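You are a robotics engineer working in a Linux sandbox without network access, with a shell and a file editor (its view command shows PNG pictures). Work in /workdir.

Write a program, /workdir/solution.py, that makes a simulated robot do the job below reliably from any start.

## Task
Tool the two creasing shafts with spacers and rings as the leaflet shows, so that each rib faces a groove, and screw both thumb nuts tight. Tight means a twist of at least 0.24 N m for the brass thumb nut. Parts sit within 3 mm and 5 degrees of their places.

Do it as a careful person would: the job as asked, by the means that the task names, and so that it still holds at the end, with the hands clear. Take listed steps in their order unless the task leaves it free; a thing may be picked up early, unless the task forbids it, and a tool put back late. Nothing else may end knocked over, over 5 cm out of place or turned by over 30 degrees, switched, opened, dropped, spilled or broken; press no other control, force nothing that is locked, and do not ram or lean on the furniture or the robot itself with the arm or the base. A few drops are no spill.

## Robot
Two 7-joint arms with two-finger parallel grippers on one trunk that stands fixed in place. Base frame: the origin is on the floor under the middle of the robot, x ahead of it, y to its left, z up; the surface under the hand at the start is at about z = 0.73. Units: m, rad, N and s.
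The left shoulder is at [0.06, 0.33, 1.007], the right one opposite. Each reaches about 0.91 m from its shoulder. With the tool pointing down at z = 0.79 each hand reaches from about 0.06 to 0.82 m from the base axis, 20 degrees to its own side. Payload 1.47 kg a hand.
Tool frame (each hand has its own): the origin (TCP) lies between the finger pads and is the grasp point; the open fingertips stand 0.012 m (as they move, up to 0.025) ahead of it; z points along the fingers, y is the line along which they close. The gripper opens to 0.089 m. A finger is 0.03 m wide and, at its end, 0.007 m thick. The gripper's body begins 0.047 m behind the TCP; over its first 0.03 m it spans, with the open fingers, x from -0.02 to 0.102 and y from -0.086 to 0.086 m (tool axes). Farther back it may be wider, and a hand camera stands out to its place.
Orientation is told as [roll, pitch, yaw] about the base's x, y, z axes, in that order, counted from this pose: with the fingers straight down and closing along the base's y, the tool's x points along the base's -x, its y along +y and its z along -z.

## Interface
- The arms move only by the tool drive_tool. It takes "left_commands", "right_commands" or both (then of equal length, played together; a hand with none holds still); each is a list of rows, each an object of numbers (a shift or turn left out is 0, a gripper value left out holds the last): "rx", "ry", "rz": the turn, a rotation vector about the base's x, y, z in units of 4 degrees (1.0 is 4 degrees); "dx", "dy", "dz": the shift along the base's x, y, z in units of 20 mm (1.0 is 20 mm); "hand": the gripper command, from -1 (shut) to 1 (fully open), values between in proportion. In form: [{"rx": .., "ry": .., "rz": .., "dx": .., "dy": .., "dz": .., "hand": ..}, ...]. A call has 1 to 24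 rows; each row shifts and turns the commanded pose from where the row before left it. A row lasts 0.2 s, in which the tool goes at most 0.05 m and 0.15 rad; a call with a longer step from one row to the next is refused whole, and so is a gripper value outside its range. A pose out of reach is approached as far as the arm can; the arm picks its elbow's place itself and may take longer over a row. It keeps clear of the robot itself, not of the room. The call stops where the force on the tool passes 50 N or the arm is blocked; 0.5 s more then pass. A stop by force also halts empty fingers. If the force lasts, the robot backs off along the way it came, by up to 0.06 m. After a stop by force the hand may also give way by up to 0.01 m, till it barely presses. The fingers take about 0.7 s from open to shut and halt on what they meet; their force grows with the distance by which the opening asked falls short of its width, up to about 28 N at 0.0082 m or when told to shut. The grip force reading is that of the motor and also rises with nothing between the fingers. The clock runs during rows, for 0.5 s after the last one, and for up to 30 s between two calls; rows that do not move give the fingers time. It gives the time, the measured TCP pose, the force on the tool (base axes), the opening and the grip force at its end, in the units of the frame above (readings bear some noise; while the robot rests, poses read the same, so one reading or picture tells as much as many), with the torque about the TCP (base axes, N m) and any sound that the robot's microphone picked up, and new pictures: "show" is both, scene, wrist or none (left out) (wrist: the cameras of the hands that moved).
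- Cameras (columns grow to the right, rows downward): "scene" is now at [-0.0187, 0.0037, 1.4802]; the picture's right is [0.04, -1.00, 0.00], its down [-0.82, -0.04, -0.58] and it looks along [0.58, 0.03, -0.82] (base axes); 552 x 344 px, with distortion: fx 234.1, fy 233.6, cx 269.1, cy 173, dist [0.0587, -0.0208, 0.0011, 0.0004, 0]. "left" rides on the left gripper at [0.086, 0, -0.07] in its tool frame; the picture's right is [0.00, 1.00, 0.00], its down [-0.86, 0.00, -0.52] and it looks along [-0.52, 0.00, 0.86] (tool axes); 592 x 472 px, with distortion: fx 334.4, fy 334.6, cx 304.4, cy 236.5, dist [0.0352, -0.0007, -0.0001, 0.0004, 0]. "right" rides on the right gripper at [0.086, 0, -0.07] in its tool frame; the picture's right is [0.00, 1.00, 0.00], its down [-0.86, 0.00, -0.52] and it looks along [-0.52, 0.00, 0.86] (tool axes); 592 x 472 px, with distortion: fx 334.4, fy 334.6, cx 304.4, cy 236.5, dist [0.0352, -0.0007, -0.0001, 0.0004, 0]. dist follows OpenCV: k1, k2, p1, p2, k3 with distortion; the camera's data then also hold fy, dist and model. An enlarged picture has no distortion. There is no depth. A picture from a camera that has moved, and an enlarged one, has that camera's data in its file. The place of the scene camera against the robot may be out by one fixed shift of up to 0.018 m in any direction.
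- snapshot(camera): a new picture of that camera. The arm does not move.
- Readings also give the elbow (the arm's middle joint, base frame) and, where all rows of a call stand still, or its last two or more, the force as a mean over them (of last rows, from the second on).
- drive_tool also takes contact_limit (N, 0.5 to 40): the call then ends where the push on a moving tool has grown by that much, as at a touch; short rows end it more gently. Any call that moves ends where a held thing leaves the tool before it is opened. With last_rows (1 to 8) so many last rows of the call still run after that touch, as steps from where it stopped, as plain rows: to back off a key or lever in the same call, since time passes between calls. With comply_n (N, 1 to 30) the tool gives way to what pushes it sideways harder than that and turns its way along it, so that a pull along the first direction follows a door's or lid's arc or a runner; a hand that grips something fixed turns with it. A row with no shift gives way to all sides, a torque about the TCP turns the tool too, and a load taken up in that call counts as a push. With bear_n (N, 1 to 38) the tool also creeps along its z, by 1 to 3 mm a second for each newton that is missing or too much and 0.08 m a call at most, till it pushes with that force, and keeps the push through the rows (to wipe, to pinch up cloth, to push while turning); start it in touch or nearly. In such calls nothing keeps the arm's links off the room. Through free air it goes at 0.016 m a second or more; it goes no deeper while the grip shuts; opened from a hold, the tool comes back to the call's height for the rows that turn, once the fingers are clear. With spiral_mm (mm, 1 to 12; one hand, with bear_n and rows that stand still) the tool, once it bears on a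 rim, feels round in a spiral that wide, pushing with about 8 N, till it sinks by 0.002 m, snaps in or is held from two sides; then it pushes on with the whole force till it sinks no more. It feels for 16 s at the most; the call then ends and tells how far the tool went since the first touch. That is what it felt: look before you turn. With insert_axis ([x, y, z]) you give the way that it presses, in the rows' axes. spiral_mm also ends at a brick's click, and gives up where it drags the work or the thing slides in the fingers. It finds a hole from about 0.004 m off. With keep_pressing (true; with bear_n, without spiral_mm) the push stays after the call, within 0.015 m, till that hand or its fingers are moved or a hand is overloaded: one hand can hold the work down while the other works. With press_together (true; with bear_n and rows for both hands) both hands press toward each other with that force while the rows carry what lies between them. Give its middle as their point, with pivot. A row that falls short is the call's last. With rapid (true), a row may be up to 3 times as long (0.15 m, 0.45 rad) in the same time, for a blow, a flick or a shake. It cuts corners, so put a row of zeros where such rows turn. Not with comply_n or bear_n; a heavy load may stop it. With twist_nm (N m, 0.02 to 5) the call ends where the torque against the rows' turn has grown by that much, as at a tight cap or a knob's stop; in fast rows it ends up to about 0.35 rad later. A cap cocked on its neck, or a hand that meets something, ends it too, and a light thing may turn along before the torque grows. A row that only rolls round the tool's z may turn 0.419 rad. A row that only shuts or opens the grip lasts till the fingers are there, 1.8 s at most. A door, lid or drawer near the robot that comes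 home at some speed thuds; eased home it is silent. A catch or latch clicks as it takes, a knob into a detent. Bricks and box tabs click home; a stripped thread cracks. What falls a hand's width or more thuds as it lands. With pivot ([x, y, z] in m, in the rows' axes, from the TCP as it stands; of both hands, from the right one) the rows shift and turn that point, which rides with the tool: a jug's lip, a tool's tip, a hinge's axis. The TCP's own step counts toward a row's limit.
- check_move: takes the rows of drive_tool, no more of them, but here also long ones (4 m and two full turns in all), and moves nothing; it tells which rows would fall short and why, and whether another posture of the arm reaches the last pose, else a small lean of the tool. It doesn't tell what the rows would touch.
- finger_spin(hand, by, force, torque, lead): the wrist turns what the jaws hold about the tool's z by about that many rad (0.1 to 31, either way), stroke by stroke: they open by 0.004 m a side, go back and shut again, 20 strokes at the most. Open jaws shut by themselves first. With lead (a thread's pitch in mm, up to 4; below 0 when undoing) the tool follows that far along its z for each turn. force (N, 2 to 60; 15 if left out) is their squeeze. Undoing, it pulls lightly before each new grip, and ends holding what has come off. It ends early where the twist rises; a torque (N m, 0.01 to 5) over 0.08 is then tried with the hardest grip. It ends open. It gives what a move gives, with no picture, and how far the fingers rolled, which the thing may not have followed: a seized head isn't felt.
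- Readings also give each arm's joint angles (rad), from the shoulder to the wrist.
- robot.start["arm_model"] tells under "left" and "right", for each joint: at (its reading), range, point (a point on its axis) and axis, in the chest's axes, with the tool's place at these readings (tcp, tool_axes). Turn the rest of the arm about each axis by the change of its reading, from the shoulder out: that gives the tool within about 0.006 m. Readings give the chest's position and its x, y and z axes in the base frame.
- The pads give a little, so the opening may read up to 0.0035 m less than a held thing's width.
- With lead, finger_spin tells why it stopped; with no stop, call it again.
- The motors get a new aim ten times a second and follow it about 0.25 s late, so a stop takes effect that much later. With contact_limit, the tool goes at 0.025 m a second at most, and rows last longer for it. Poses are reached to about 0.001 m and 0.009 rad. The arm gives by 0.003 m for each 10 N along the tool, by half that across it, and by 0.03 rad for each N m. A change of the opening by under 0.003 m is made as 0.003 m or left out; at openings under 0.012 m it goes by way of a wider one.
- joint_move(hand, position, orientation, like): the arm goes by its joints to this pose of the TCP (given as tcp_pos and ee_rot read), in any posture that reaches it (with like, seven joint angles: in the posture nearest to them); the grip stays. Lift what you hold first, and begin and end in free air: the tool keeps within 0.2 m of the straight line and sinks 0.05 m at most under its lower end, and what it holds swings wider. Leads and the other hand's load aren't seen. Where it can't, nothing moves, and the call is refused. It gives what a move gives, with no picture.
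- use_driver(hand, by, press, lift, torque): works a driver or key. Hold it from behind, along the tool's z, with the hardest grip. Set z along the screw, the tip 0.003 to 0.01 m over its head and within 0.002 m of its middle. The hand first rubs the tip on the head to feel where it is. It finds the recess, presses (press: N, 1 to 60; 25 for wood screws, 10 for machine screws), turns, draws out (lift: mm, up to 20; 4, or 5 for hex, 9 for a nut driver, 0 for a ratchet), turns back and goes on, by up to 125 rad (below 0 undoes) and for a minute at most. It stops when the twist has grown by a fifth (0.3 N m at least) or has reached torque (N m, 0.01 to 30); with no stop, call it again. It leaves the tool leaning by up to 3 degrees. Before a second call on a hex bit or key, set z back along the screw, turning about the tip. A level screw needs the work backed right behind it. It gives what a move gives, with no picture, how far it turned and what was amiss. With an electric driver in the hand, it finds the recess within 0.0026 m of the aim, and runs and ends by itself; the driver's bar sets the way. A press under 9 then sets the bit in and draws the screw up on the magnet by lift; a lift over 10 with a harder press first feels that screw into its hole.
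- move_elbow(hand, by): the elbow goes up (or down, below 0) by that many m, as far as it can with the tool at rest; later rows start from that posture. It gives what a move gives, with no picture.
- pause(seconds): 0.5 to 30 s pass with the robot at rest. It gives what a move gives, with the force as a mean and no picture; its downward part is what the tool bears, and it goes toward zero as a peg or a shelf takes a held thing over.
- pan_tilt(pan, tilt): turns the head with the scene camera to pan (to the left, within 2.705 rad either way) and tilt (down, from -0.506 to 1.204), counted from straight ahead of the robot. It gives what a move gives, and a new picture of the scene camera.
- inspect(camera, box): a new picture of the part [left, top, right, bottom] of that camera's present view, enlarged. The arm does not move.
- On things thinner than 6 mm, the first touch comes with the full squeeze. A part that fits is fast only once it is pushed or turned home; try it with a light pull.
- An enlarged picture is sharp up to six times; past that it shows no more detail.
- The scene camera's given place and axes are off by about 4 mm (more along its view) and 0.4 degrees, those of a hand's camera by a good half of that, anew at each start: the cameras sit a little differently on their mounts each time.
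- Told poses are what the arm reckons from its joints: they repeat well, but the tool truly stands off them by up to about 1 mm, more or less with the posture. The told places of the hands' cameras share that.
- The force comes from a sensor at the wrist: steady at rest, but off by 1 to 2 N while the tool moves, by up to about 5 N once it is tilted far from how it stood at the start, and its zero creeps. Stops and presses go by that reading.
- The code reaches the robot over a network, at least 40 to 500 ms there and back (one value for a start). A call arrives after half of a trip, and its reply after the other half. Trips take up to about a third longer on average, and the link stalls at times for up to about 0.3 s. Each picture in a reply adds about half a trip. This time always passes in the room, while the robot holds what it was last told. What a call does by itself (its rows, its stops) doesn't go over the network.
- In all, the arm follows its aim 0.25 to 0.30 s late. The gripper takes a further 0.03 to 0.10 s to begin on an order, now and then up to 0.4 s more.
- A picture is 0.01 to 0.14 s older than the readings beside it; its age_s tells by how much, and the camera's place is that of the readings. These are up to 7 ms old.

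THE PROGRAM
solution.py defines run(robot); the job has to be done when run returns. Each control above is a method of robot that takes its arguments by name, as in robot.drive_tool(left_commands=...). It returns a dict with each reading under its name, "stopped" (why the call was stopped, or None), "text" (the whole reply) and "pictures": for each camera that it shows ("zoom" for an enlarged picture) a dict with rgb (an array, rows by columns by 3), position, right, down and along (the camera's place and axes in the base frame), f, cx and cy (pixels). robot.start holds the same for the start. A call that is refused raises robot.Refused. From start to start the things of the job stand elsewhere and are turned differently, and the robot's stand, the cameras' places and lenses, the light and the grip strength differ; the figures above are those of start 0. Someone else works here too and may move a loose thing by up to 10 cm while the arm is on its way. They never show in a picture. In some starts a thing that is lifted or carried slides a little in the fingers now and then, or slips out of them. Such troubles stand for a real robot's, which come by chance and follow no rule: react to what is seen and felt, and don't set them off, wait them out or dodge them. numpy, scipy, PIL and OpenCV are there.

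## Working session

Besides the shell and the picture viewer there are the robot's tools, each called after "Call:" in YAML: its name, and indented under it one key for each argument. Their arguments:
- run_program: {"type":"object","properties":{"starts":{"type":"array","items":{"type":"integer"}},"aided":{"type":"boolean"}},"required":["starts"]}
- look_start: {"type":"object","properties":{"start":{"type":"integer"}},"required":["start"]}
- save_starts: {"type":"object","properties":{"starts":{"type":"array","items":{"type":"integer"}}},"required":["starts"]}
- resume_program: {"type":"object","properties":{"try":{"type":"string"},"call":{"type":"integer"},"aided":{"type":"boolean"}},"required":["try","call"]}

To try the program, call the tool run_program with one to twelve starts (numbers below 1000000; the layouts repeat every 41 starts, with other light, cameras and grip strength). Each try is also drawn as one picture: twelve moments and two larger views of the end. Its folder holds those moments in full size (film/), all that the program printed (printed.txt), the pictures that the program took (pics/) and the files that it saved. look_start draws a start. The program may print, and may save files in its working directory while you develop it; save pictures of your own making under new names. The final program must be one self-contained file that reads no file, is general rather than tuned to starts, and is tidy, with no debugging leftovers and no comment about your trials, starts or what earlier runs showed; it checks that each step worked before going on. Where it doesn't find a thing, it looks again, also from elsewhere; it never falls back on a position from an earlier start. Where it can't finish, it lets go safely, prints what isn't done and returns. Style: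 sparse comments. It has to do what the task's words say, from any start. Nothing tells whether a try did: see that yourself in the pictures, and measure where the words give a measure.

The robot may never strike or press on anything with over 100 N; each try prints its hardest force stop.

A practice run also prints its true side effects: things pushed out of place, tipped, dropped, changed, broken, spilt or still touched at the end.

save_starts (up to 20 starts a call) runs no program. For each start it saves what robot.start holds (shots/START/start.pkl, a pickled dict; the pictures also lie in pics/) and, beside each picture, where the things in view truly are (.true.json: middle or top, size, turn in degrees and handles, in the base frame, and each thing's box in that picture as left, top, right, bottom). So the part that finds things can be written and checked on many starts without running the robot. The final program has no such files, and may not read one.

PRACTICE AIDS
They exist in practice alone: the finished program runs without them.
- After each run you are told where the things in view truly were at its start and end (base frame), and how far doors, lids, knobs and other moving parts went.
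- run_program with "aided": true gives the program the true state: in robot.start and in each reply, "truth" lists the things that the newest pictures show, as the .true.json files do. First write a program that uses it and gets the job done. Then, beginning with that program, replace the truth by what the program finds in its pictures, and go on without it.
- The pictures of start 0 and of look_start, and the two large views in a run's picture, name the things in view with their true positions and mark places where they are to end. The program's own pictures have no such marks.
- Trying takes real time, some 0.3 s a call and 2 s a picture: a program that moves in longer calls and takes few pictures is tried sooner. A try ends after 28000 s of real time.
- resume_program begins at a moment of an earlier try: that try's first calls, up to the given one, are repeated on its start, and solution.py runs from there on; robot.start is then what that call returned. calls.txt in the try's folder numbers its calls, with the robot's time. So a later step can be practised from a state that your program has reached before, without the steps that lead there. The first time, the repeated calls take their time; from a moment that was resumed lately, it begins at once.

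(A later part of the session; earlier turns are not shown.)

```bash
cd /workdir; cat src/30_parts* src/35_bench*
```

```text
class Kind:
    """A kind of part: radius is that of its top face, width what the fingers span, discs its (radius, top, bottom)."""

    def __init__(self, name, radius, bore, height, width, hue=None, faint=0.3, discs=None):
        self.name, self.radius, self.bore, self.height, self.width = name, radius, bore, height, width
        self.hue, self.faint = hue, faint
        self.discs = discs or [(radius, 0, -height)]
        self.keyed = hue is None

    def resting(self, lean):
        """Height of the part's middle when it touches the table at a lean."""
        return 0.48 * self.width * abs(np.sin(lean)) + 0.5 * self.height * abs(np.cos(lean))


# A part's frame lies in the middle of its top face; a ring's mark and flat face its -y.
# Only the nut has an underside of its own, a hub.
HUB = 0.0122
RED = Kind("red spacer", 0.01685, 0.01045, 0.012, 0.035, np.radians(-13), 0.45)
GREEN = Kind("green spacer", 0.01685, 0.01045, 0.030, 0.035, np.radians(-147))
BLUE = Kind("blue spacer", 0.01685, 0.01045, 0.020, 0.035, np.radians(147))
NUT = Kind("thumb nut", 0.0173, 0.0053, 0.016, 0.036, np.radians(-70), discs=[(0.0175, 0, -0.011), (HUB, -0.011, -0.016)])
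RIB = Kind("rib ring", 0.0226, 0.01035, 0.014, 0.048, discs=[(0.0227, 0, -0.014), (0.0245, -0.005, -0.009)])
GROOVE = Kind("groove ring", 0.0226, 0.01035, 0.014, 0.048, discs=[(0.0227, 0, -0.005), (0.0227, -0.009, -0.014)])
KINDS = (RED, GREEN, BLUE, NUT, RIB, GROOVE)
STACK = 2 * RED.height + GREEN.height + BLUE.height + 3 * RIB.height


class Part:
    def __init__(self, kind, pose, marked=False, support=1.0, colour=1.0):
        self.kind, self.pose, self.marked = kind, pose, marked
        self.support, self.merit = support, support * colour
        self.axis, self.middle, self.foot = pose.R[:, 2], pose([0, 0, -kind.height / 2]), pose([0, 0, -kind.height])
        self.flat = abs(self.axis[2]) > 0.945
        self.upright = self.axis[2] > 0.945

    def distance(self, point):
        return float(np.linalg.norm((self.middle - point)[:2]))

    def turn_from(self, other):
        """The turn about the upright from another sight of the part; infinite if that showed another pose."""
        agree = self.axis @ other.axis
        if (agree if self.kind is NUT else abs(agree)) < 0.93 or (self.flat, self.marked) != (other.flat, other.marked):
            return np.inf
        if self.flat:
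            return wrap(self.pose.yaw - other.pose.yaw) * self.marked
        return wrap(2 * (heading(self.axis) - heading(other.axis))) / 2


def likeness(kind, rgb, cast):
    """How well colours suit a kind's top face; cast is the chroma of the mat in that camera."""
    c = chroma(rgb) - cast
    if kind.keyed:
        dusk = 4 / (rgb[..., 1] + 4)
        return ramp(np.hypot(c[..., 0] - 0.08, c[..., 1] - 0.07 - dusk) - 0.7 * dusk, 0.12, 0.06)
    off = np.abs(wrap(np.arctan2(c[..., 1], c[..., 0]) - kind.hue))
    return ramp(np.linalg.norm(c, axis=-1), kind.faint - 0.05, kind.faint + 0.15) * ramp(off, 0.62, 0.4)


def mat_likeness(rgb, cast):
    return ramp(np.linalg.norm(chroma(rgb) - cast, axis=-1), 0.13, 0.07)


def part_shape(kind, marked=False, on_shaft=False):
    def shape(eye):
        near, r, low = heading(eye), kind.radius, -kind.height
        pieces = [arc(r, 0, near + np.pi, 1.15, 22)]
        if kind.keyed:
            pieces.append(arc(0.023, -0.0006, near, np.pi - 1.2, 34))
            pieces.append(arc(0.0253, -0.007, near, 1.5, 26) if kind is RIB else arc(0.023, low + 0.0006, near, 1.3, 22))
            pieces.append(arc(kind.bore, 0, np.pi / 2, 2.3, 26) if marked else arc(kind.bore, 0, count=30))
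            if marked:
                pieces.append(segment((-0.005, -0.008, 0), (0.005, -0.008, 0), 8))
                pieces += [segment((x, -0.0097, 0), (x, -0.0212, 0), 14) for x in (-0.0016, 0.0016)]
                pieces += [segment((-0.0016, y, 0), (0.0016, y, 0), 2, 0.3) for y in (-0.0097, -0.0212)]
        elif kind is NUT:
            pieces += [arc(0.0178, -0.0008, near, np.pi - 1.2, 30), arc(0.0178, -0.0108, near, 1.3, 20),
                       arc(kind.bore, 0, count=24)]
        else:
            pieces += [arc(r, 0, near, np.pi - 1.2, 34), arc(r, low + 0.0004, near, 1.35, 24),
                       arc(kind.bore, 0, count=30), flanks(r, low, 0, eye, int(kind.height / 0.003))]
        outline = np.vstack(pieces)
        if on_shaft:
            behind = outline[:, :2] @ toward(near)[:2] < 0
            outline = outline[~(behind & (np.abs(outline[:, :2] @ toward(near + np.pi / 2)[:2]) < 0.0115))]
        return outline
    return shape


def covered(kind, points, eye):
    """Whether the ways from points to an eye pass through the part."""
    path = points + np.linspace(0.001, 0.05, 33)[:, None, None] * unit(eye - points)
    r, z = np.hypot(path[..., 0], path[..., 1]), path[..., 2]
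    within = [(r < radius - 0.0003) & (z < high - 0.0002) & (z > low + 0.0002) for radius, high, low in kind.discs]
    return np.any(np.any(within, axis=0) & (r > kind.bore + 0.0003), axis=0)


def solid_shape(kind):
    """Outline of a part as seen from any side."""
    def shape(eye):
        pieces = [arc(kind.bore, z, count=int(kind.bore / 0.0007)) for z in (0, -kind.height)]
        for radius, high, low in kind.discs:
            pieces += [arc(radius, high, count=36), arc(radius, low, count=36)]
            pieces.append(flanks(radius, low, high, eye, int((high - low) / 0.0025) + 1))
        outline = np.vstack(pieces)
        return outline[~covered(kind, outline[:, :3], eye)]
    return shape


def face_points(kind, middle=0.0, half=np.pi):
    inner, outer = kind.bore + 0.002, kind.radius - 0.0022
    return np.vstack([arc(r, 0, middle, half, 24)[:, :3] for r in np.linspace(inner, outer, 3)])


def colour_merit(view, cast, kind, pose, half=np.pi):
    near = heading(pose.inverse()(view.camera.p))
    face = view.colours(pose(face_points(kind, near, half)))
    merit = float(likeness(kind, face, cast).mean())
    if kind.keyed:
        rib = view.colours(pose(arc(0.0243, -0.0052, near, 1.1, 20)[:, :3]))
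        yellow = float(likeness(NUT, rib, cast).mean())
        if kind is RIB:
            return min(0.3 + merit, 1.0, 1.4 * yellow)
        around = view.colours(pose(arc(0.031, -0.002, near + np.pi, 2.0, 24)[:, :3]))
        dark = max(ramp(np.median(face) / (np.percentile(around, 70) + 1), 1.05, 0.8), ramp(np.median(face), 70, 45))
        merit = min(0.3 + merit, 1.0) * (1 - yellow) * float(dark)
    return merit


def find_mark(view, kind, pose, within):
    """The pose turned by at most an angle so that the ring's mark faces -y, or None."""
    angles = np.radians(np.arange(0, 360, 2.0))
    spokes = np.array([toward(a) for a in angles])[:, None] * np.linspace(0.012, 0.0195, 6)[:, None]
    rgb = view.colours(pose(spokes))
    signal = np.median(chroma(rgb)[..., 0] if kind is RIB else np.log(rgb.mean(2) + 20), axis=1)
    bump = np.minimum(signal - np.roll(signal, 9), signal - np.roll(signal, -9))
    bump = (np.roll(bump, 1) + bump + np.roll(bump, -1)) / 3 * (np.abs(wrap(angles + np.pi / 2)) <= within)
    if bump.max() < 0.12:
        return None
    near = np.maximum(bump - 0.5 * bump.max(), 0) * (np.cos(angles - angles[bump.argmax()]) > 0.95)
    return pose.nudged([0, 0, 0, 0, 0, np.angle(np.sum(near * np.exp(1j * angles))) + np.pi / 2])


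def refine(view, cast, kind, pose, spread, on_shaft=False):
    pose, support = fit([view], part_shape(kind, False, on_shaft), pose, spread, (0.0016, 0.001, 0.0006))
    in_view = not on_shaft or pose.inverse()(view.camera.p)[1] < 0
    marked = find_mark(view, kind, pose, 0.25 if on_shaft else np.pi) if kind.keyed and in_view else None
    if marked:
        pose, support = fit([view], part_shape(kind, True, on_shaft), marked, np.r_[spread[:5], 0.05], (0.0008, 0.0005))
    colour = colour_merit(view, cast, kind, pose, 1.4 if on_shaft else np.pi)
    return Part(kind, pose, marked is not None, support, colour)


def measure_lying(view, cast, kind, point):
    """A part near a point of the table, lying flat or propped on the mat's edge."""
    pose, shape = upright(point), part_shape(kind)
    shifts = span(0.005, 0.001)
    flat = best_pose(view, shape, pose, lattice(shifts, shifts, [0], [0], [0], [0]), 0.0006)
    part = refine(view, cast, kind, flat, [0.002, 0.002, 0.001, 0.01, 0.01, 0])
    if part.support < 0.8:
        leans = span(0.27, 0.09)
        propped = best_pose(view, shape, pose, lattice(shifts, shifts, [-0.001], leans, leans, [0]), 0.0006)
        other = refine(view, cast, kind, propped, [0.002, 0.002, 0.001, 0.08, 0.08, 0])
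        if other.support > part.support + 0.08:
            part = other
    if kind is NUT:
        hub_up = pose.nudged([0, 0, -NUT.height, 0, np.pi, 0])
        hub_up = best_pose(view, solid_shape(NUT), hub_up, lattice(shifts, shifts, [0], [0], [0], [0]), 0.0006)
        other = settled(view, cast, NUT, hub_up, 0.001, 0.01)
        if fit([view], lambda eye: arc(HUB, -NUT.height), other.pose, [0.0002] * 3 + [0] * 3, [0.0006])[1] > 0.7:
            part = other
    return part


def paint(kind, rgb, cast, ground):
    """How well colours suit a kind from any side; ground is the brightness of what it lies on."""
    light = rgb.max(axis=-1) / (ground + 1)
    if kind is GROOVE:
        return ramp(light, 0.7, 0.5)
    return likeness(NUT if kind is RIB else kind, rgb, cast) * ramp(light, 0.15, 0.3)


def settled(view, cast, kind, pose, shift, lean):
    """The part near a pose, fitted as a solid; its colour has to fill its outline and end there."""
    shape = solid_shape(kind)
    pose, support = fit([view], shape, pose, [shift] * 3 + [lean, lean, 0], (0.003, 0.002, 0.0012, 0.0007))
    eye, pixel = pose.inverse()(view.camera.p), 0.001 * view.scale(pose.p)
    rim = view.project(pose(shape(eye)[:, :3]))
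    middle, (top, foot) = rim.mean(axis=0), view.project(pose([[0, 0, 0], [0, 0, -kind.height]]))
    sides = np.array([toward(heading(top - foot) + k * np.pi / 2)[:2] for k in range(4)])
    reach = ((rim - middle) @ sides.T).max(axis=0)
    across = np.linspace(-0.6, 0.6, 7)[:, None, None] * np.roll(sides * reach[:, None], 1, axis=0)
    edge, around = (view.sample(middle + sides * (reach[:, None] + out * pixel) + across) for out in (-2, 3))
    ground = np.percentile(around.max(axis=-1), 70)
    inner = view.sample(middle + np.vstack([0.5 * (rim - middle), 0.75 * (rim - middle)]))
    share = paint(kind, inner, cast, ground).mean()
    if kind is RIB:
        rib = view.colours(pose(arc(0.0243, -0.007, heading(eye), 1.1, 20)[:, :3]))
        share = paint(kind, rib, cast, ground).mean() * ramp(share, 0.7, 0.5)
    alike = ramp(np.linalg.norm(np.log((edge + 10) / (around + 10)), axis=-1), 0.7, 0.35)
    spill = np.sort((alike * paint(kind, around, cast, ground)).mean(axis=0))[-2:].mean()
    return Part(kind, pose, False, support, float(ramp(share, 0.25, 0.65) * ramp(spill, 0.8, 0.1)))


def measure_stray(view, cast, kind, point, floor):
    """A part in any pose on a floor, near the line of sight to a point."""
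    def resting(middle, axes):
        ray = middle - view.camera.p
        middle = middle + ray * (floor + kind.resting(np.arccos(axes[2, 2])) - middle[2]) / ray[2]
        return Pose(middle + axes[:, 2] * kind.height / 2, axes)

    def best_of(leans, azimuths):
        trials = []
        for lean, azimuth in np.radians(lattice(leans, azimuths)):
            pose = resting(point, turn([0, 0, azimuth]) @ turn([0, lean, 0]))
            scores = edge_scores(view, solid_shape(kind), pose, np.c_[shifts @ pose.R, 0 * shifts], 0.0007)
            trials.append((scores.max(), Pose(shifts[scores.argmax()]) * pose))
        trials.sort(key=lambda trial: -trial[0])
        part = max((settled(view, cast, kind, pose, 0.002, 0.1) for _, pose in trials[:4]), key=lambda p: p.merit)
        return settled(view, cast, kind, resting(part.middle, part.pose.R), 0.0005, 0.05)

    shifts = lattice(span(0.009, 0.0015), span(0.009, 0.0015), [0])
    sides = 2 if kind is NUT else 1
    on_rim = best_of([90], np.arange(0, 180 * sides, 7.5))
    leaning = best_of([28, 48, 68, 112, 132, 152][:3 * sides], np.arange(0, 360, 24))
    lying = measure_lying(view, cast, kind, resting(leaning.middle, np.eye(3)).p)
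    return max((on_rim, lying, leaning), key=lambda p: p.merit - 0.15 * (p is leaning))


def spot_strays(view, cast, kind, middle, half):
    """Points near the table at which something has the colour and the size of a kind."""
    plan = Plan(view, middle, np.add(half, 0.045), middle[2] + 0.45 * kind.width, 0.002)
    r = np.hypot(*plan.offsets(0.04)) / kind.width
    ground = cv2.medianBlur(np.uint8(plan.rgb.max(axis=2)), 51).astype(float)
    like = paint(kind, plan.rgb, cast, ground) * plan.seen * (4 if kind is RIB else 1)
    edges = plan.mean_over(np.linalg.norm(edge_field(plan.rgb, 0.8), axis=2), r < 0.65)
    score = edges * (plan.mean_over(like, r < 0.45) - 0.6 * plan.mean_over(like, np.abs(r - 0.8) < 0.06))
    return [point for _, point in plan.peaks(score, 0.05, 0.016) if np.all(np.abs(point[:2] - middle[:2]) <= half)]


def measure_held(view, cast, kind, pose):
    """A part near a pose whose y lies along the grip: it may have slid and swung between the pads."""
    shape = part_shape(kind)
    near = best_pose(view, shape, pose, lattice(span(0.003, 0.0005), span(0.001, 0.0005), [0], [0], [0], [0]), 0.0004)
    part = refine(view, cast, kind, near, [0.001, 0.001, 0.0004, 0.003, 0.005, 0])
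    if part.support < 0.75:
        steps = lattice(span(0.014, 0.001), [0], span(0.009, 0.001), [0], span(0.42, 0.06), [0])
        other = refine(view, cast, kind, best_pose(view, shape, pose, steps, 0.0006), [0.002, 0.001, 0.002, 0.005, 0.06, 0])
        if other.support > part.support + 0.08:
            return other
    return part


def measure_seated(view, cast, kind, pose):
    """A part on a shaft, near the height of a pose."""
    steps = lattice(span(0.0015, 0.0005), span(0.0015, 0.0005), span(0.006, 0.001), [0], [0], [0])
    near = best_pose(view, part_shape(kind, on_shaft=True), pose, steps, 0.0005)
    return refine(view, cast, kind, near, [0.0005, 0.0005, 0.002, 0, 0, 0], on_shaft=True)


def find_parts(view, cast, middle, half, hidden):
    """Parts that lie on the level of the middle, within half of it and not at hidden places."""
    parts = []
    for kind in KINDS:
        plan = Plan(view, middle, np.add(half, 0.04), middle[2] + kind.height, 0.0015)
        dx, dy = plan.offsets(0.036)
        r = np.hypot(dx, dy)
        like = likeness(kind, plan.rgb, cast) * plan.seen
        score = plan.mean_over(like, (r > kind.bore + 0.001) & (r < kind.radius - 0.001))
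        score -= (0.3 if kind.keyed else 0.7) * plan.mean_over(like, np.abs(r - kind.radius - 0.008) < 0.003)
        field = edge_field(plan.rgb, 0.8)
        rims = (np.abs(r - kind.radius) < 0.001) | (np.abs(r - kind.bore) < 0.001)
        double = 2 * np.arctan2(dx, dy)
        for channel, wave in enumerate((np.cos(double), np.sin(double))):
            score += 0.6 * plan.mean_over(field[..., channel], rims * wave)
        points = [point for _, point in plan.peaks(score, 0.75 if kind.keyed else 0.55, 0.02)
                  if np.all(np.abs(point[:2] - middle[:2]) <= half)
                  and view.inside(view.project(point + arc(kind.radius, 0, count=8)[:, :3])).all()
                  and not hidden(point - [0, 0, kind.height])
                  and colour_merit(view, cast, kind, upright(point)) > 0.25]
        parts += [measure_lying(view, cast, kind, point) for point in points[:8]]
    return parts


def distinct(parts):
    kept = []
    for part in sorted(parts, key=lambda p: -p.merit):
        if all(other.distance(part.middle) > 0.027 for other in kept):
            kept.append(part)
    return kept


def mat_cast(view, middle, half):
    plan = Plan(view, middle, half, middle[2], 0.006)
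    values = chroma(plan.rgb[plan.seen])
    cast = np.median(values, axis=0)
    for radius in (0.15, 0.08, 0.05):
        close = np.linalg.norm(values - cast, axis=1) < radius
        cast = np.median(values[close], axis=0) if close.any() else cast
    return cast
# The leaflet's frame lies in the middle of its lower edge; it leans back along its x.
SHEET = np.array([(0, 0.21, 0.002), (0, -0.21, 0.002), (0.15, -0.21, 0.263), (0.15, 0.21, 0.263)])


def sheet_points(across, up):
    """Points of the leaflet's face, given as shares of its width from the left and of its height."""
    return SHEET[0] + np.multiply.outer(across, SHEET[1] - SHEET[0]) + np.multiply.outer(up, SHEET[3] - SHEET[0])


def sheet_shape(eye):
    return np.vstack([segment(a, b, 30, 0.03) for a, b in zip(SHEET, np.roll(SHEET, -1, 0))])


def find_leaflet(view, level):
    """The place where a sheet of the leaflet's size is brighter than its surroundings and its dark panel."""
    bright = np.log(view.soft.min(axis=2) + 10)
    white = np.percentile(bright[:view.size[1] // 2], 98)
    t = np.linspace(0.08, 0.92, 6)

    def rim(inset):
        sides = [(t, 0 * t + inset), (t, 0 * t + 1 - inset), (0 * t + inset * 0.7, t), (0 * t + 1 - inset * 0.7, t)]
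        return np.vstack([sheet_points(*side) for side in sides])

    panel = 0.62 + 0.3 * t
    points = np.vstack([rim(0.022), sheet_points(0.75 + 0.2 * t, 0.33 + 0 * t), sheet_points(0.33 + 0.13 * t, 0.2 + 0 * t),
                        rim(-0.04), sheet_points(panel, 0.09 + 0 * t), sheet_points(panel, 0.18 + 0 * t)])
    feet = lattice(0.75 + span(0.36, 0.008), span(0.45, 0.008), [level])
    best = (0.0, None)
    for yaw in span(0.3, 0.06):
        pixels = view.project(feet[:, None] + upright([0, 0, 0], yaw)(points))
        inner, outer = np.split(view.sample(pixels, bright), 2, axis=1)
        score = np.clip(inner - outer, -0.3, 0.3) + 0.3 * np.minimum(inner - white + 0.3, 0)
        score = score.mean(axis=1) * view.inside(pixels).mean(axis=1)
        if score.max() > best[0]:
            best = (score.max(), upright(feet[score.argmax()], yaw))
    if best[0] < 0.13:
        return None
    return fit([view], sheet_shape, best[1], [0.01, 0.01, 0, 0, 0, 0.05], (0.012, 0.006))[0]


def spot_stand(view, leaflet, level):
    """Rough pose of the stand's blue plate, either way round."""
    middle = np.array([0.55, 0.0, level])
    plan = Plan(view, middle, (0.4, 0.55), level + PLATE[2], 0.004)
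    blue = likeness(BLUE, plan.rgb, mat_cast(view, leaflet([-0.15, 0, 0]), (0.13, 0.3))) * plan.seen
    blue *= leaflet.inverse()(lattice(plan.x, plan.y, [level]))[:, 0].reshape(blue.shape) < 0.01
    dx, dy = plan.offsets(0.16)
    best = (0.4, None)
    for yaw in np.radians(np.arange(0, 180, 5)):
        outside = np.maximum(np.abs(dx * np.cos(yaw) + dy * np.sin(yaw)) - PLATE[0],
                             np.abs(dy * np.cos(yaw) - dx * np.sin(yaw)) - PLATE[1])
        score = plan.mean_over(blue, outside < 0) - plan.mean_over(blue, (outside > 0.002) & (outside < 0.02))
        for value, point in plan.peaks(score, best[0], 0.1)[:1]:
            best = (value, upright(point, yaw))
    return best[1]


def measure_stand(view, rough, stacks=None):
    """The stand near a rough pose, turned the way its yellow label says; gives the pose and its support."""
    shape, options = stand_shape(stacks), []
    cast = mat_cast(view, rough.p - [0, 0, PLATE[2]], (0.16, 0.2))
    label = lattice(SHAFT_X["rib"] + span(0.015, 0.005), -0.036 + span(0.003, 0.003), [0])
    steps = lattice(span(0.018, 0.002), span(0.018, 0.002), [0], [0], [0], span(0.075, 0.025))
    for half_turn in (0, np.pi):
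        pose = best_pose(view, shape, rough.nudged([0, 0, 0, 0, 0, half_turn]), steps, 0.001)
        pose, support = fit([view], shape, pose, [0.004, 0.004, 0.012, 0, 0, 0.03], (0.005, 0.003, 0.002, 0.0012))
        yellow = float(likeness(NUT, view.colours(pose(label)), cast).mean())
        options.append((support + yellow, pose, support * (yellow > 0.2)))
    return max(options, key=lambda option: option[0])[1:]


def square(middle, half, height=0.0):
    """Corners of an upright box that stands on the middle."""
    half = np.broadcast_to(half, 2)
    return middle + lattice([-half[0], half[0]], [-half[1], half[1]], [0, height])


class Bench:
    """What is known of the table: the mat, the leaflet, the stand and the loose parts."""

    def __init__(self):
        self.level = 0.735
        self.leaflet = self.stand = self.mat = self.open_mat = None
        self.stacks = dict.fromkeys(SHAFT_X, 0.0)
        self.parts, self.letdowns, self.strays = [], [], set()

    def shaft(self, name, height):
        return self.stand([SHAFT_X[name], 0, height])

    def from_shafts(self, point):
        return min(np.linalg.norm((self.shaft(name, 0) - point)[:2]) for name in SHAFT_X)

    def loose(self, kind):
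        return [part for part in self.parts if part.kind is kind]

    def note(self, found):
        self.parts = found + [old for old in self.parts if all(old.distance(new.middle) > 0.027 for new in found)]

    def forget(self, part):
        self.parts = [other for other in self.parts if other is not part]

    def floor(self, part):
        """The height of what a part lies on."""
        low = part.middle[2] - part.kind.resting(part.pose.lean)
        return low if low > self.level + 0.008 else self.level

    def avoid(self, spot):
        self.open_mat = self.open_mat[np.linalg.norm((self.open_mat - spot)[:, :2], axis=1) > 0.05]

    def map_mat(self, view):
        """Finds the mat and the patches of it that look bare; gives its chroma."""
        near = self.leaflet([-0.17, 0, 0])
        cast = mat_cast(view, near, (0.14, 0.3))
        plan = Plan(view, near, (0.35, 0.65), self.level, 0.005)
        like = (mat_likeness(plan.rgb, cast) > 0.4) & plan.seen
        labels = cv2.connectedComponents(like.astype(np.uint8), connectivity=4)[1]
        points = lattice(plan.x, plan.y, [self.level]).reshape(like.shape + (3,))
        close = like & (np.linalg.norm(points - self.stand.p, axis=2) < 0.2)
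        mat = labels == np.bincount(labels[close], minlength=2).argmax()
        bare = plan.mean_over(mat, np.hypot(*plan.offsets(0.035)) < 0.035) > 0.97
        self.mat, self.open_mat = points[mat], points[::3, ::3][bare[::3, ::3]]
        return cast

    def parts_in(self, view, cast, middle, half):
        """The loose parts within half of a point; kinds that may have fallen are looked for in any pose."""
        bodies = [self.stand(square(np.zeros(3), PLATE[:2], -PLATE[2])), self.leaflet(SHEET)]
        bodies += [square(self.shaft(name, 0), 0.018, height) for name, height in self.stacks.items() if height]
        bodies += [self.stand(label_outline(x)[:, :3]) for x in SHAFT_X.values()]
        plate, *screens = (cv2.convexHull(view.project(corners).astype(np.float32)) for corners in bodies)
        middle, edge = np.r_[middle[:2], self.level], self.mat[:, 0].min() - 0.05

        def hidden(point, hulls):
            pixel = tuple(map(float, view.project(point)))
            return point[0] < edge or any(cv2.pointPolygonTest(hull, pixel, False) >= 0 for hull in hulls)

        found = find_parts(view, cast, middle, half, lambda point: hidden(point, [plate, *screens]))
        plain = [part for part in found if part.merit > 0.75]
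        for kind in self.strays:
            points = [point for point in spot_strays(view, cast, kind, middle, half)
                      if point[0] > edge + 0.045 and not hidden(point, screens) and all(part.distance(point) > 0.027 for part in plain)]
            for point in points[:5]:
                for floor in (self.level, self.stand.p[2])[:1 + (kind is not BLUE and hidden(point, [plate]))]:
                    found.append(measure_stray(view, cast, kind, point, floor))
        return distinct([part for part in found if self.credible(part) and not hidden(part.middle, screens)])

    def credible(self, part):
        """A sighting has to be clearer where the part lies oddly, or where the hand has gone in vain."""
        vain = sum(other.kind is part.kind and other.distance(part.middle) < 0.015 for other in self.letdowns)
        return part.merit > (0.45 if part.upright else 0.52) + 0.1 * vain

    def obstacles(self, near, but=None, within=0.2):
        """Balls [x, y, z, radius] that stand for all that a hand could meet near a point, but one part or shaft."""
        x, y = PLATE[:2]
        groups = [(self.stand([p for a in (-1, 1) for p in lattice(span(x, 0.006), [a * y], [0])]), 0.0),
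                  (self.stand([p for a in (-1, 1) for p in lattice([a * x], span(y, 0.005), [0])]), 0.0),
                  (self.leaflet(sheet_points(*lattice(np.linspace(0, 1, 22), np.linspace(0, 1, 16)).T)), 0.011)]
        for name, stack in self.stacks.items():
            if name != but:
                groups += [([self.shaft(name, z)], 0.026 if z < stack else 0.012) for z in np.arange(0, TIP, 0.008)]
        for part in self.parts:
            if part is not but and part.distance(near) < within:
                depths = (0, 0.008) if part.upright else np.linspace(0, part.kind.height, 3)
                groups += [(part.pose(arc(part.kind.width / 2 + 0.0005, -z, count=24)[:, :3]), 0.0) for z in depths]
        balls = np.vstack([np.c_[points, np.full(len(points), radius)] for points, radius in groups])
        apart = np.linalg.norm(balls[:, :2] - near[:2], axis=1)
        return balls[apart < np.where(balls[:, 2] > self.level + 0.06, 0.45, within)]

    def free_spots(self, but=None):
        """Bare places of the mat, well apart, those that both arms reach best first."""
        points = self.open_mat
        points = points[self.leaflet.inverse()(points)[:, 0] < -0.07]
        points = points[np.max(np.abs(self.stand.inverse()(points)[:, :2]) - PLATE[:2], axis=1) > 0.05]
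        for part in self.parts:
            if part is not but:
                points = points[np.linalg.norm(points[:, :2] - part.middle[:2], axis=1) > 0.065]
        spots = []
        brink = ramp(points[:, 0] - self.mat[:, 0].min(), 0.09, 0.04)
        for point in points[np.argsort(np.hypot(points[:, 0] - 0.35, 1.5 * points[:, 1]) + 0.12 * brink)]:
            if all(np.linalg.norm(point[:2] - other[:2]) > 0.05 for other in spots):
                spots.append(np.r_[point[:2], self.level])
        return spots
```

```bash
cd /workdir; cat src/40_hand* src/45_plan* src/50_arm*
```

```text
SIDES = {"left": 1, "right": -1}
SHOULDERS = {hand: np.array([0.06, 0.33 * side, 1.007]) for hand, side in SIDES.items()}
RESTS = {hand: np.array([0.28, 0.56 * side, 1.08]) for hand, side in SIDES.items()}
OTHER = {"left": "right", "right": "left"}
UPPER_ARM, FOREARM, FLANGE, CRANK = 0.29767, 0.35116, 0.2468, 0.076
FINGERS_DOWN = np.diag([-1.0, 1.0, -1.0])
UP = np.array([0.0, 0.0, 1.0])
WIDEST = 0.089
SPARE = 0.003  # between the fingertips and what a part lies on


def fingertip(width):
    """How far the fingertips stand ahead of the TCP."""
    return np.sqrt(0.055 ** 2 - (width / 2 - 0.009035) ** 2) - 0.03


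def tool_axes(azimuth, tilt):
    """Axes of a tool that points down, its camera's side heading to azimuth and raised by tilt."""
    c, s, ct, st = np.broadcast_arrays(np.cos(azimuth), np.sin(azimuth), np.cos(tilt), np.sin(tilt))
    rows = [(c * ct, s, c * st), (s * ct, -c, s * st), (st, 0 * c, -ct)]
    return np.stack([np.stack(row, -1) for row in rows], -2)


def tilt_of(tool):
    return float(np.arcsin(tool.R[2, 0]))


def wrist(hand, tool):
    """Where the wrist joint lies, and the roll of the tool from the stance with its camera outermost."""
    hub = tool.p - FLANGE * tool.R[..., 2]
    local = np.einsum("...i,...ij->...j", hub - SHOULDERS[hand], tool.R)
    outward = np.einsum("...ij,...j->...i", tool.R[..., :2], unit(local[..., :2]))
    return hub - CRANK * outward, np.arctan2(local[..., 1], local[..., 0])


def stretch(hand, tool):
    return np.linalg.norm(wrist(hand, tool)[0] - SHOULDERS[hand], axis=-1)


def slack(hand, tool):
    """How well tool poses lie within an arm's range and away from the other arm; below zero they don't."""
    length = stretch(hand, tool)
    margins = [UPPER_ARM + FOREARM - length, length - 0.16, 0.1 * (2.85 - np.abs(wrist(hand, tool)[1]))]
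    margins += [np.linalg.norm((tool.p - at[OTHER[hand]])[..., :2], axis=-1) - 0.27 for at in (SHOULDERS, RESTS)]
    return np.min(margins, axis=0)


def posture(hand, tool):
    """Joint angles that come near a tool pose with the elbow upright."""
    point, roll = wrist(hand, tool)
    span_to = point - SHOULDERS[hand]
    cosine = (span_to @ span_to - UPPER_ARM ** 2 - FOREARM ** 2) / (2 * UPPER_ARM * FOREARM)
    bend = np.arccos(np.clip(cosine, -1, 1))
    lift = np.arctan2(np.hypot(*span_to[:2]), span_to[2]) - np.angle(UPPER_ARM + FOREARM * np.exp(1j * bend)) - 0.1773
    elbow = bend + 0.3998
    pitch = np.pi - lift - elbow - np.arcsin(tool.R[:, 2] @ toward(heading(span_to)))
    return np.array([-SIDES[hand] * heading(span_to), lift, 0, elbow, 0, pitch, SIDES[hand] * roll])


def hand_boxes(width):
    """The hand in its own frame as boxes, each from and to in x, |y| and z."""
    half = width / 2
    return np.array([(-0.0155, 0.0155, half, half + 0.009, 0.008, fingertip(width)),
                     (-0.0155, 0.0155, half, half + 0.015, -0.025, 0.008),
                     (-0.02, 0.02, 0.016, 0.06 + 0.34 * width, -0.08, -0.025),
                     (-0.042, 0.042, -1, 0.057, -0.15, -0.043),
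                     (-0.062, 0.0, -1, 0.022, -0.125, -0.078),
                     (0.0, 0.117, -1, 0.03, -0.125, -0.058),
                     (-0.058, 0.058, -1, 0.058, -0.29, -0.15)])


def clearance(hand, tool, width, balls):
    """Least gap between obstacles and the hand or forearm, for each of a row of tool poses."""
    local = np.einsum("kni,kij->knj", balls[:, :3] - tool.p[:, None], tool.R, optimize=True)
    local[..., 1] = np.abs(local[..., 1])
    gaps = [np.linalg.norm(np.maximum(np.maximum(box[::2] - local, local - box[1::2]), 0), axis=2)
            for box in hand_boxes(width)]
    point = wrist(hand, tool)[0]
    for back in np.arange(0, 0.25, 0.06):
        middle = point + back * unit(SHOULDERS[hand] - point)
        gaps.append(np.linalg.norm(balls[:, :3] - middle[:, None], axis=2) - 0.065)
    return (np.min(gaps, axis=0) - balls[:, 3]).min(axis=1, initial=1.0)


class Hold:
    """How a part sits in the fingers: upright at a tilt of the tool, with its foot at a point of the tool."""

    def __init__(self, kind, tilt, foot=None, spin=0.0, width=None):
        self.kind, self.tilt, self.spin, self.width = kind, tilt, spin, width or kind.width
        self.opening = self.width + 0.016
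        if foot is None:
            aside = np.clip(-0.02 * tilt, -0.009, 0.009)
            rise = max(0.004 if kind is NUT else SPARE, kind.height - 0.014) + (0.0155 - abs(aside)) * abs(np.sin(tilt))
            foot = np.array([aside, 0, fingertip(kind.width)]) - rise * tool_axes(0, tilt)[2]
        self.foot = foot

    @classmethod
    def above(cls, kind, tilt, middle, height, width):
        """The hold in which a point of the tool, the part's middle, is at a height above the foot."""
        return cls(kind, tilt, middle - height * tool_axes(0, tilt)[2], width=width)

    def tool(self, foot, azimuth):
        axes = tool_axes(azimuth, self.tilt)
        return Pose(foot - axes @ self.foot, axes)

    def part(self, tool):
        axes = tool.R @ tool_axes(0, self.tilt).T @ turn([0, 0, self.spin])
        return Pose(tool(self.foot) + self.kind.height * axes[:, 2], axes)

    def seen_as(self, tool, part):
        """This hold, corrected by a sight of the part."""
        axes = tool_axes(0, self.tilt) @ tool.R.T @ part.pose.R
        tilt = self.tilt + np.arctan2(axes[0, 2], axes[2, 2])
        spin = heading((tool_axes(0, tilt) @ tool.R.T @ part.pose.R)[:, 0]) if part.marked else self.spin
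        return Hold(self.kind, tilt, tool.inverse()(part.foot), spin)

    def hover(self, tip, azimuth):
        """The tool pose above a shaft from which its tip is seen past the part."""
        aside = np.stack([np.cos(azimuth), np.sin(azimuth), 0 * azimuth], -1) * (0.018 + 0.045 * max(self.tilt, 0))
        return self.tool(tip + 0.04 * UP - aside, azimuth)

    def deepest(self, tip, seat):
        """The lowest place of the part's foot on a shaft: its seat, or where the tip nears the palm."""
        return np.r_[tip[:2], max(seat, tip[2] - (self.foot[2] + 0.04) / np.cos(self.tilt))]


def raised(tool, z):
    p = np.array(tool.p)
    p[..., 2] = z
    return Pose(p, tool.R)
TILTS = (0.0, 0.06, 0.12, -0.12, 0.19, 0.27, -0.25, 0.38, -0.38, 0.5)
STEEPEST = 1.05
AZIMUTHS = np.linspace(0, 2 * np.pi, 32, endpoint=False)
# To the pads a ring is eight-sided: a grip between a corner and a side lets it snap round.
FACET_COSTS = np.tile([0.4, 2.5, 0.0, 2.5], 8)
# Rings are set a little ahead in their play, because the nut drags them round.
AHEAD = 0.025
HANDS = tuple(SIDES)
CLEAR, CARRY = 0.115, 0.222


class Move:
    """A part, the hand and hold that take it, and where it goes: onto the shaft or first to a spot of the mat."""

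    def __init__(self, cost, part, hand, hold, take, give, spot=None, release=None):
        self.cost, self.part, self.hand, self.hold = cost, part, hand, hold
        self.take, self.give, self.spot, self.release = take, give, spot, release


def stance_costs(hand, tools, width, balls):
    """Cost of each azimuth, given rows of tool poses that must be reached, the lowest row first."""
    room = np.min([slack(hand, tool) for tool in tools], axis=0)
    costs = np.full(len(room), np.inf)
    able = room > 0.004
    if able.any():
        gap = clearance(hand, Pose(tools[0].p[able], tools[0].R[able]), width, balls)
        crowding = np.select([gap > 0.002, gap > -0.002], [2 * ramp(gap, 0.012, 0.002), 20 - 2000 * gap], np.inf)
        costs[able] = crowding + ramp(room[able], 0.03, 0.004)
    return costs


def tilt_cost(tilt):
    return max(3 * tilt, -4 * tilt)


def table_costs(hand, hold, foot, azimuths, balls):
    low = hold.tool(foot, np.asarray(azimuths))
    return stance_costs(hand, [low, raised(low, foot[2] + CLEAR)], hold.opening, balls)


def mat_costs(bench, part, foot, azimuths):
    """Costs by hand, tilt and azimuth of holding a part while it stands at a place of the table."""
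    balls = bench.obstacles(foot, part)
    return np.array([[table_costs(hand, Hold(part.kind, tilt), foot, azimuths, balls) + tilt_cost(tilt)
                      for tilt in TILTS] for hand in HANDS])


def shaft_costs(bench, hand, hold, shaft, azimuths):
    tip, azimuths = bench.shaft(shaft, TIP), np.asarray(azimuths)
    low = hold.tool(hold.deepest(tip, bench.shaft(shaft, bench.stacks[shaft])[2]), azimuths)
    tools = [low, hold.tool(tip, azimuths), hold.hover(tip, azimuths)]
    costs = stance_costs(hand, tools, hold.opening, bench.obstacles(tip, shaft))
    return costs + tilt_cost(hold.tilt) + 9 * (hold.tilt > 0.4)


def best_by_turn(first, second):
    """For each turn of the part between two places, the least cost and its hand, tilt and first azimuth."""
    flat = np.stack([(first + np.roll(second, -k, axis=2)).ravel() for k in range(len(AZIMUTHS))])
    return flat.min(axis=1), np.column_stack(np.unravel_index(flat.argmin(axis=1), first.shape))


def plan_part(bench, part, shaft, effort, detour):
    """Ways for an upright part onto a shaft, either straight or by way of a spot of the mat."""
    keyed = part.kind.keyed
    azimuths = AZIMUTHS + keyed * part.pose.yaw
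    offset = keyed * (bench.stand.yaw + AHEAD - part.pose.yaw)
    take = mat_costs(bench, part, part.foot, azimuths) + keyed * FACET_COSTS
    take += np.array([[effort(hand, azimuths)] for hand in HANDS])
    give = np.array([[shaft_costs(bench, hand, Hold(part.kind, tilt), shaft, azimuths + offset)
                      for tilt in TILTS] for hand in HANDS])
    turns = np.arange(len(AZIMUTHS))
    turning = 0.05 * np.abs(wrap(AZIMUTHS))
    legs = []
    if not detour:
        costs, ways = best_by_turn(take, give)
        legs.append((np.where(turns == 0, costs, np.inf) if keyed else costs + turning, ways, offset, None))
    for spot in bench.free_spots(part)[:14] if detour else ():
        there = mat_costs(bench, part, spot, azimuths)
        costs, ways = best_by_turn(take - 0.7 * keyed * FACET_COSTS, there)
        onward = best_by_turn(there, give + keyed * FACET_COSTS)[0]
        legs.append((costs + turning + (onward[-turns] if keyed else onward.min()) + 2.5, ways, 0.0, spot))
    moves = []
    for costs, ways, offset, spot in legs:
        k = costs.argmin()
        h, t, a = ways[k]
        give_at = azimuths[a] + AZIMUTHS[k] + offset
        moves.append(Move(costs[k], part, HANDS[h], Hold(part.kind, TILTS[t]), azimuths[a], give_at, spot))
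    return moves


def plan_release(bench, hand, hold, but=None):
    """The cost, spot and azimuth at which a hand best sets down what it holds."""
    options = [(np.inf, None, None)]
    for spot in bench.free_spots(but)[:40]:
        outward, distance = heading(spot - SHOULDERS[hand]), np.linalg.norm((spot - SHOULDERS[hand])[:2])
        steep = hold.tilt > 0.55
        if not steep or distance > 0.44:
            azimuths = outward + (span(0.4, 0.2) if steep else span(1.5, 0.5))
            costs = table_costs(hand, hold, spot, azimuths, bench.obstacles(spot, but, 0.4))
            costs += 2 * steep * np.abs(azimuths - outward)
            rank = 0.03 * len(options) + 10 * max(distance - 0.55, 0) + 2 * (bench.from_shafts(spot) < 0.145)
            options.append((costs.min() + rank, spot, azimuths[costs.argmin()]))
    return min(options, key=lambda option: option[0])


def plan_righting(bench, part, effort, whim):
    """Ways to set a toppled part on its foot, or an inverted nut on its rim, by tilting the hand.

    Where the hand cannot tilt far enough, it takes the part as it lies to a better spot.
    """
    kind, lean, facing = part.kind, part.pose.lean, heading(part.axis)
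    foot = np.r_[part.middle[:2], bench.floor(part)]
    height, aside = part.middle[2] - foot[2], 0.004 * part.flat
    if part.flat:
        ways = [(azimuth, np.pi / 2, kind.width) for azimuth in AZIMUTHS[::2]]
    else:
        ways = [(facing, lean, kind.width), (facing + np.pi, np.pi if kind is NUT else np.pi - lean, kind.width)]
    if abs(part.axis[2]) < 0.3:
        ways += [(facing + side * np.pi / 2, np.pi, kind.height) for side in (-1, 1)]
    balls, moves = bench.obstacles(foot, part), []
    for hand, (take, angle, width) in itertools.product(HANDS, ways):
        options = []
        for tilt in (-0.52, *TILTS):
            depth = (height - SPARE - abs((0.0155 + np.sign(tilt) * aside) * np.sin(tilt))) / np.cos(tilt)
            middle = np.array([aside, 0, fingertip(width) - min(depth, 0.011)])
            hold = release = Hold.above(kind, tilt, middle, height, width)
            cost = table_costs(hand, hold, foot, [take], balls)[0] + effort(hand, np.array([take]))[0] + 3
            short = max(tilt + angle - STEEPEST, 0)
            if short < (0.05 if part.flat else 0.65):
                steep = tilt + angle - short
                corner = (0.0155 + aside) * abs(np.sin(steep)) + min(depth, 0.011) * np.cos(steep)
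                drop = max(kind.resting(np.pi / 2 if part.flat else short), corner)
                release = Hold.above(kind, steep, middle, drop, width)
            cost += 8 + 5 * whim + tilt_cost(tilt) if release is hold else 2 * abs(short - 0.15 * (not part.flat))
            options.append(Move(cost, part, hand, hold, take, None, None, release))
        moves.append(min(options, key=lambda move: move.cost))
    moves = [move for move in sorted(moves, key=lambda move: move.cost)[:5] if np.isfinite(move.cost)]
    for move in moves:
        more, move.spot, move.give = plan_release(bench, move.hand, move.release, part)
        move.cost += more
    return moves


def plan_move(bench, parts, shaft, busy, tool, whim):
    """The best move for any of the parts; the busy hand and its stance are favoured, and whim varies the choice."""
    def effort(hand, azimuths):
        cost = 0.08 * np.abs(wrap(azimuths - tool.yaw)) if hand == busy else 0.8
        return cost + min(0.4 * whim, 1.5) * np.cos(azimuths - 2.4 * whim) ** 2

    def rank(move):
        part = move.part
        hemmed_in = part.upright and bench.from_shafts(part.middle) < 0.1
        return move.cost + 0.5 * part.distance(tool.p) + 20 * max(0.65 - part.merit, 0) - 6 * hemmed_in

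    moves = [move for part in parts if not part.upright for move in plan_righting(bench, part, effort, whim)]
    for detour in (False, True):
        moves += [move for part in parts if part.upright for move in plan_part(bench, part, shaft, effort, detour)]
        best = min((move for move in moves if np.isfinite(move.cost)), key=rank, default=None)
        if best and best.cost < 4.0:
            break
    return best


def plan_squaring(bench, ring, busy):
    """Moves that close the pads on the sides of a ring on a shaft with the palm beside the shaft, the best first."""
    kind, azimuths = ring.kind, bench.stand.yaw + AHEAD + AZIMUTHS[2::4]
    balls, moves = bench.obstacles(ring.foot, within=0.3), []
    for hand, tilt in itertools.product(HANDS, (0.0, 0.38, STEEPEST)):
        middle = np.array([-0.006 * tilt, 0, fingertip(kind.width) - 0.0085])
        hold = Hold.above(kind, tilt, middle, kind.height / 2, kind.width)
        off = np.abs(wrap(azimuths - heading(ring.foot - SHOULDERS[hand])))
        costs = table_costs(hand, hold, ring.foot, azimuths, balls) + tilt_cost(tilt) + 0.8 * (hand != busy)
        if tilt == STEEPEST:
            cramped = stretch(hand, hold.tool(ring.foot, azimuths)) < 0.22
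            costs = np.where((off > 1.3) | cramped, np.inf, costs + off)
        moves += [Move(cost, ring, hand, hold, azimuth, None) for cost, azimuth in zip(costs, azimuths) if cost < 20]
    return sorted(moves, key=lambda move: move.cost)


def plan_strokes(bench, shaft, busy):
    """The hand, hold, first azimuth and angle of the longest strokes that can be given to a nut."""
    seat = bench.shaft(shaft, STACK)
    balls, options = bench.obstacles(seat, shaft), []
    for hand in HANDS:
        azimuths = heading(seat - SHOULDERS[hand]) + span(2.7, 0.1)
        for tilt in TILTS[:7]:
            hold = Hold(NUT, tilt)
            tools = [hold.tool(seat + height * UP, azimuths) for height in (0, 0.035)]
            free = stance_costs(hand, tools, hold.opening, balls) < 2.0
            edges = np.flatnonzero(np.diff(np.r_[0, free, 0])).reshape(-1, 2)
            for low, high in edges:
                merit = 0.1 * (high - low) - 4 * abs(tilt) + 0.7 * (hand == busy)
                if high - low > 7:
                    options.append((merit, hand, hold, azimuths[high - 1], 0.1 * (high - low - 1)))
    return max(options, key=lambda option: option[0])[1:] if options else None
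class Unfinished(Exception):
    pass


class Lost(Exception):
    """The held part has left the fingers."""


def zoom(robot, camera, lens, pose, points, mount):
    """An enlarged view of the points from a camera at a pose."""
    pixels = lens.project(points, pose)
    low = np.clip(pixels.min(axis=0), 0, lens.size - 41)
    high = np.clip(pixels.max(axis=0), low + 40, lens.size - 1)
    return View(robot.inspect(camera=camera, box=[int(v) for v in (*low, *high)])["pictures"]["zoom"], mount)


def between(start, end, shift, angle):
    """Poses along the straight way from start to end, at most shift and angle apart."""
    rotvec = Rotation.from_matrix(end.R @ start.R.T).as_rotvec()
    count = int(max(1, np.ceil(np.linalg.norm(end.p - start.p) / shift), np.ceil(np.linalg.norm(rotvec) / angle)))
    return [Pose(start.p + s * (end.p - start.p), turn(s * rotvec) @ start.R) for s in np.arange(1, count + 1) / count]


def angle_between(a, b):
    return Rotation.from_matrix(a.R @ b.R.T).magnitude()


class Arm:
    def __init__(self, robot, name):
        self.robot, self.name = robot, name
        self.hold = self.mount = self.cast = None
        self.read(robot.start)
        self.lens = View(robot.start["pictures"][name])
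        self.eye = self.pose.inverse() * self.lens.told

    def read(self, reply):
        def get(key):
            return reply[f"{self.name}_{key}"]

        self.pose = Pose(get("tcp_pos"), Rotation.from_euler("xyz", get("ee_rot")).as_matrix() @ FINGERS_DOWN)
        self.width, self.joints = get("gripper_width"), np.array(get("joint angles"))
        self.force, self.torque = np.array(get("wrist_force")), np.array(get("wrist_torque"))
        self.stopped = reply["stopped"]
        self.time = reply["time_s"]  # dbg
        if self.stopped or "reach" in reply["text"]:  # dbg
            log("  stop", self.name, self.pose.p.round(4), self.force, self.torque, self.width, [l[:110] for l in reply["text"].split("\n") if not l.startswith(("left_", "right_", "chest", "head", "time", "left j", "right j"))])  # dbg
        if self.hold and self.width < 0.7 * self.hold.width:
            self.hold = None
            raise Lost

    def drive(self, rows, **options):
        """Plays rows; says whether they ran through without a stop."""
        for first in range(0, len(rows), 24):
            self.read(self.robot.drive_tool(**{f"{self.name}_commands": rows[first:first + 24]}, **options))
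            if self.stopped:
                return False
        return True

    def follow(self, poses, **options):
        rows = []
        for a, b in zip([self.pose] + poses, poses):
            step = np.r_[(b.p - a.p) / 0.02, Rotation.from_matrix(b.R @ a.R.T).as_rotvec(degrees=True) / 4]
            rows.append(dict(zip(("dx", "dy", "dz", "rx", "ry", "rz"), map(float, step))))
        return self.drive(rows, **options)

    def move(self, pose, shift=0.03):
        return self.follow(between(self.pose, pose, shift, 0.14))

    def feel(self, pose, limit, shift=0.02):
        """Goes slowly to a pose and stops at a touch; says whether the way was free."""
        return self.follow(between(self.pose, pose, shift, 0.05), contact_limit=limit)

    def at(self, pose, shift, angle):
        return np.linalg.norm(self.pose.p - pose.p) < shift and angle_between(self.pose, pose) < angle

    def settle(self, pose):
        for _ in range(3):
            self.move(pose)
            if self.at(pose, 0.0005, 0.006):
                break

    def wind(self, axis, angle, step, **options):
        """Turns clockwise about the upright through a point and sinks with the thread; says whether it went freely."""
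        angles = np.linspace(0, angle, 1 + int(np.ceil(abs(angle) / step)))[1:]
        start = Pose(-axis) * self.pose
        return self.follow([upright(axis - a * LEAD * UP, -a) * start for a in angles], **options)

    def twist(self, axis):
        """The torque on the tool about the upright through a point."""
        return float(self.torque[2] - np.cross(axis - self.pose.p, self.force)[2])

    def set_fingers(self, command):
        """Works the fingers; if a force stops them, the hand rises a little and they try again."""
        for lift in ([], [{"dz": 0.1}], [{"dz": 0.2}]):
            if self.drive(lift + [{"hand": command}]):
                return
        raise Unfinished(f"the {self.name} fingers are blocked")

    def open(self, width):
        self.hold = None
        if abs(width - self.width) > 0.003:
            self.set_fingers(float(np.clip(2 * width / WIDEST - 1, -1, 1)))

    def shut(self, width):
        """Shuts the fingers; says whether they hold something of that width."""
        self.set_fingers(-1.0)
        return -0.006 < self.width - width < 0.004

    def within_reach(self, pose):
        """The pose, drawn in or pushed out from the shoulder as far as the arm needs."""
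        outward = toward(heading(pose.p - SHOULDERS[self.name]))
        for _ in range(3):
            length = stretch(self.name, pose)
            pose = Pose(pose.p + (np.clip(length, 0.2, UPPER_ARM + FOREARM - 0.003) - length) * outward, pose.R)
        return pose

    def rise(self, z):
        for _ in range(3):
            way = between(self.pose, raised(self.pose, z), 0.03, 0.14)
            if self.pose.p[2] > z - 0.002 or self.follow([self.within_reach(p) if p.p[2] > z - 0.1 else p for p in way]):
                return
        raise Unfinished(f"the {self.name} hand is caught")

    def travel(self, goal):
        """Goes above everything to a pose, rolling the way round that the wrist allows."""
        goal, start = self.within_reach(goal), self.pose

        def roll(pose):
            return wrap(pose.yaw - heading(pose.p - SHOULDERS[self.name]))

        poses = []
        for s in np.linspace(0, 1, 301):
            p = start.p + s * (goal.p - start.p)
            azimuth = heading(p - SHOULDERS[self.name]) + (1 - s) * roll(start) + s * roll(goal)
            poses.append(self.within_reach(Pose(p, tool_axes(azimuth, (1 - s) * tilt_of(start) + s * tilt_of(goal)))))
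        way = [start]
        for pose, after in zip(poses, poses[1:]):
            if np.linalg.norm(after.p - way[-1].p) > 0.04 or angle_between(after, way[-1]) > 0.145:
                way.append(pose)
        self.follow(way[1:] + [goal])
        astray = not self.at(goal, 0.005, 0.03)
        if astray: log("  ASTRAY", self.name, self.time, self.joints.round(2), posture(self.name, goal).round(2), (self.pose.p - goal.p).round(3))  # dbg
        if astray or (not self.hold and np.abs(self.joints - posture(self.name, goal))[[2, 6]].max() > 0.5):
            self.repose(goal)

    def repose(self, pose):
        angles = Rotation.from_matrix(pose.R @ FINGERS_DOWN).as_euler("xyz")
        try:
            self.read(self.robot.joint_move(hand=self.name, position=pose.p.tolist(), orientation=angles.tolist(),
                                            like=posture(self.name, pose).tolist()))
        except self.robot.Refused as why:
            log("  refused", why)  # dbg
            self.move(pose)

    def rest(self):
        point = RESTS[self.name]
        return Pose(point, tool_axes(heading(point - SHOULDERS[self.name]) - 1.5 * SIDES[self.name], 0))

    def picture(self):
        return self.robot.snapshot(camera=self.name)["pictures"][self.name]

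    def look(self, points):
        return zoom(self.robot, self.name, self.lens, self.pose * self.eye, points, self.mount)
```

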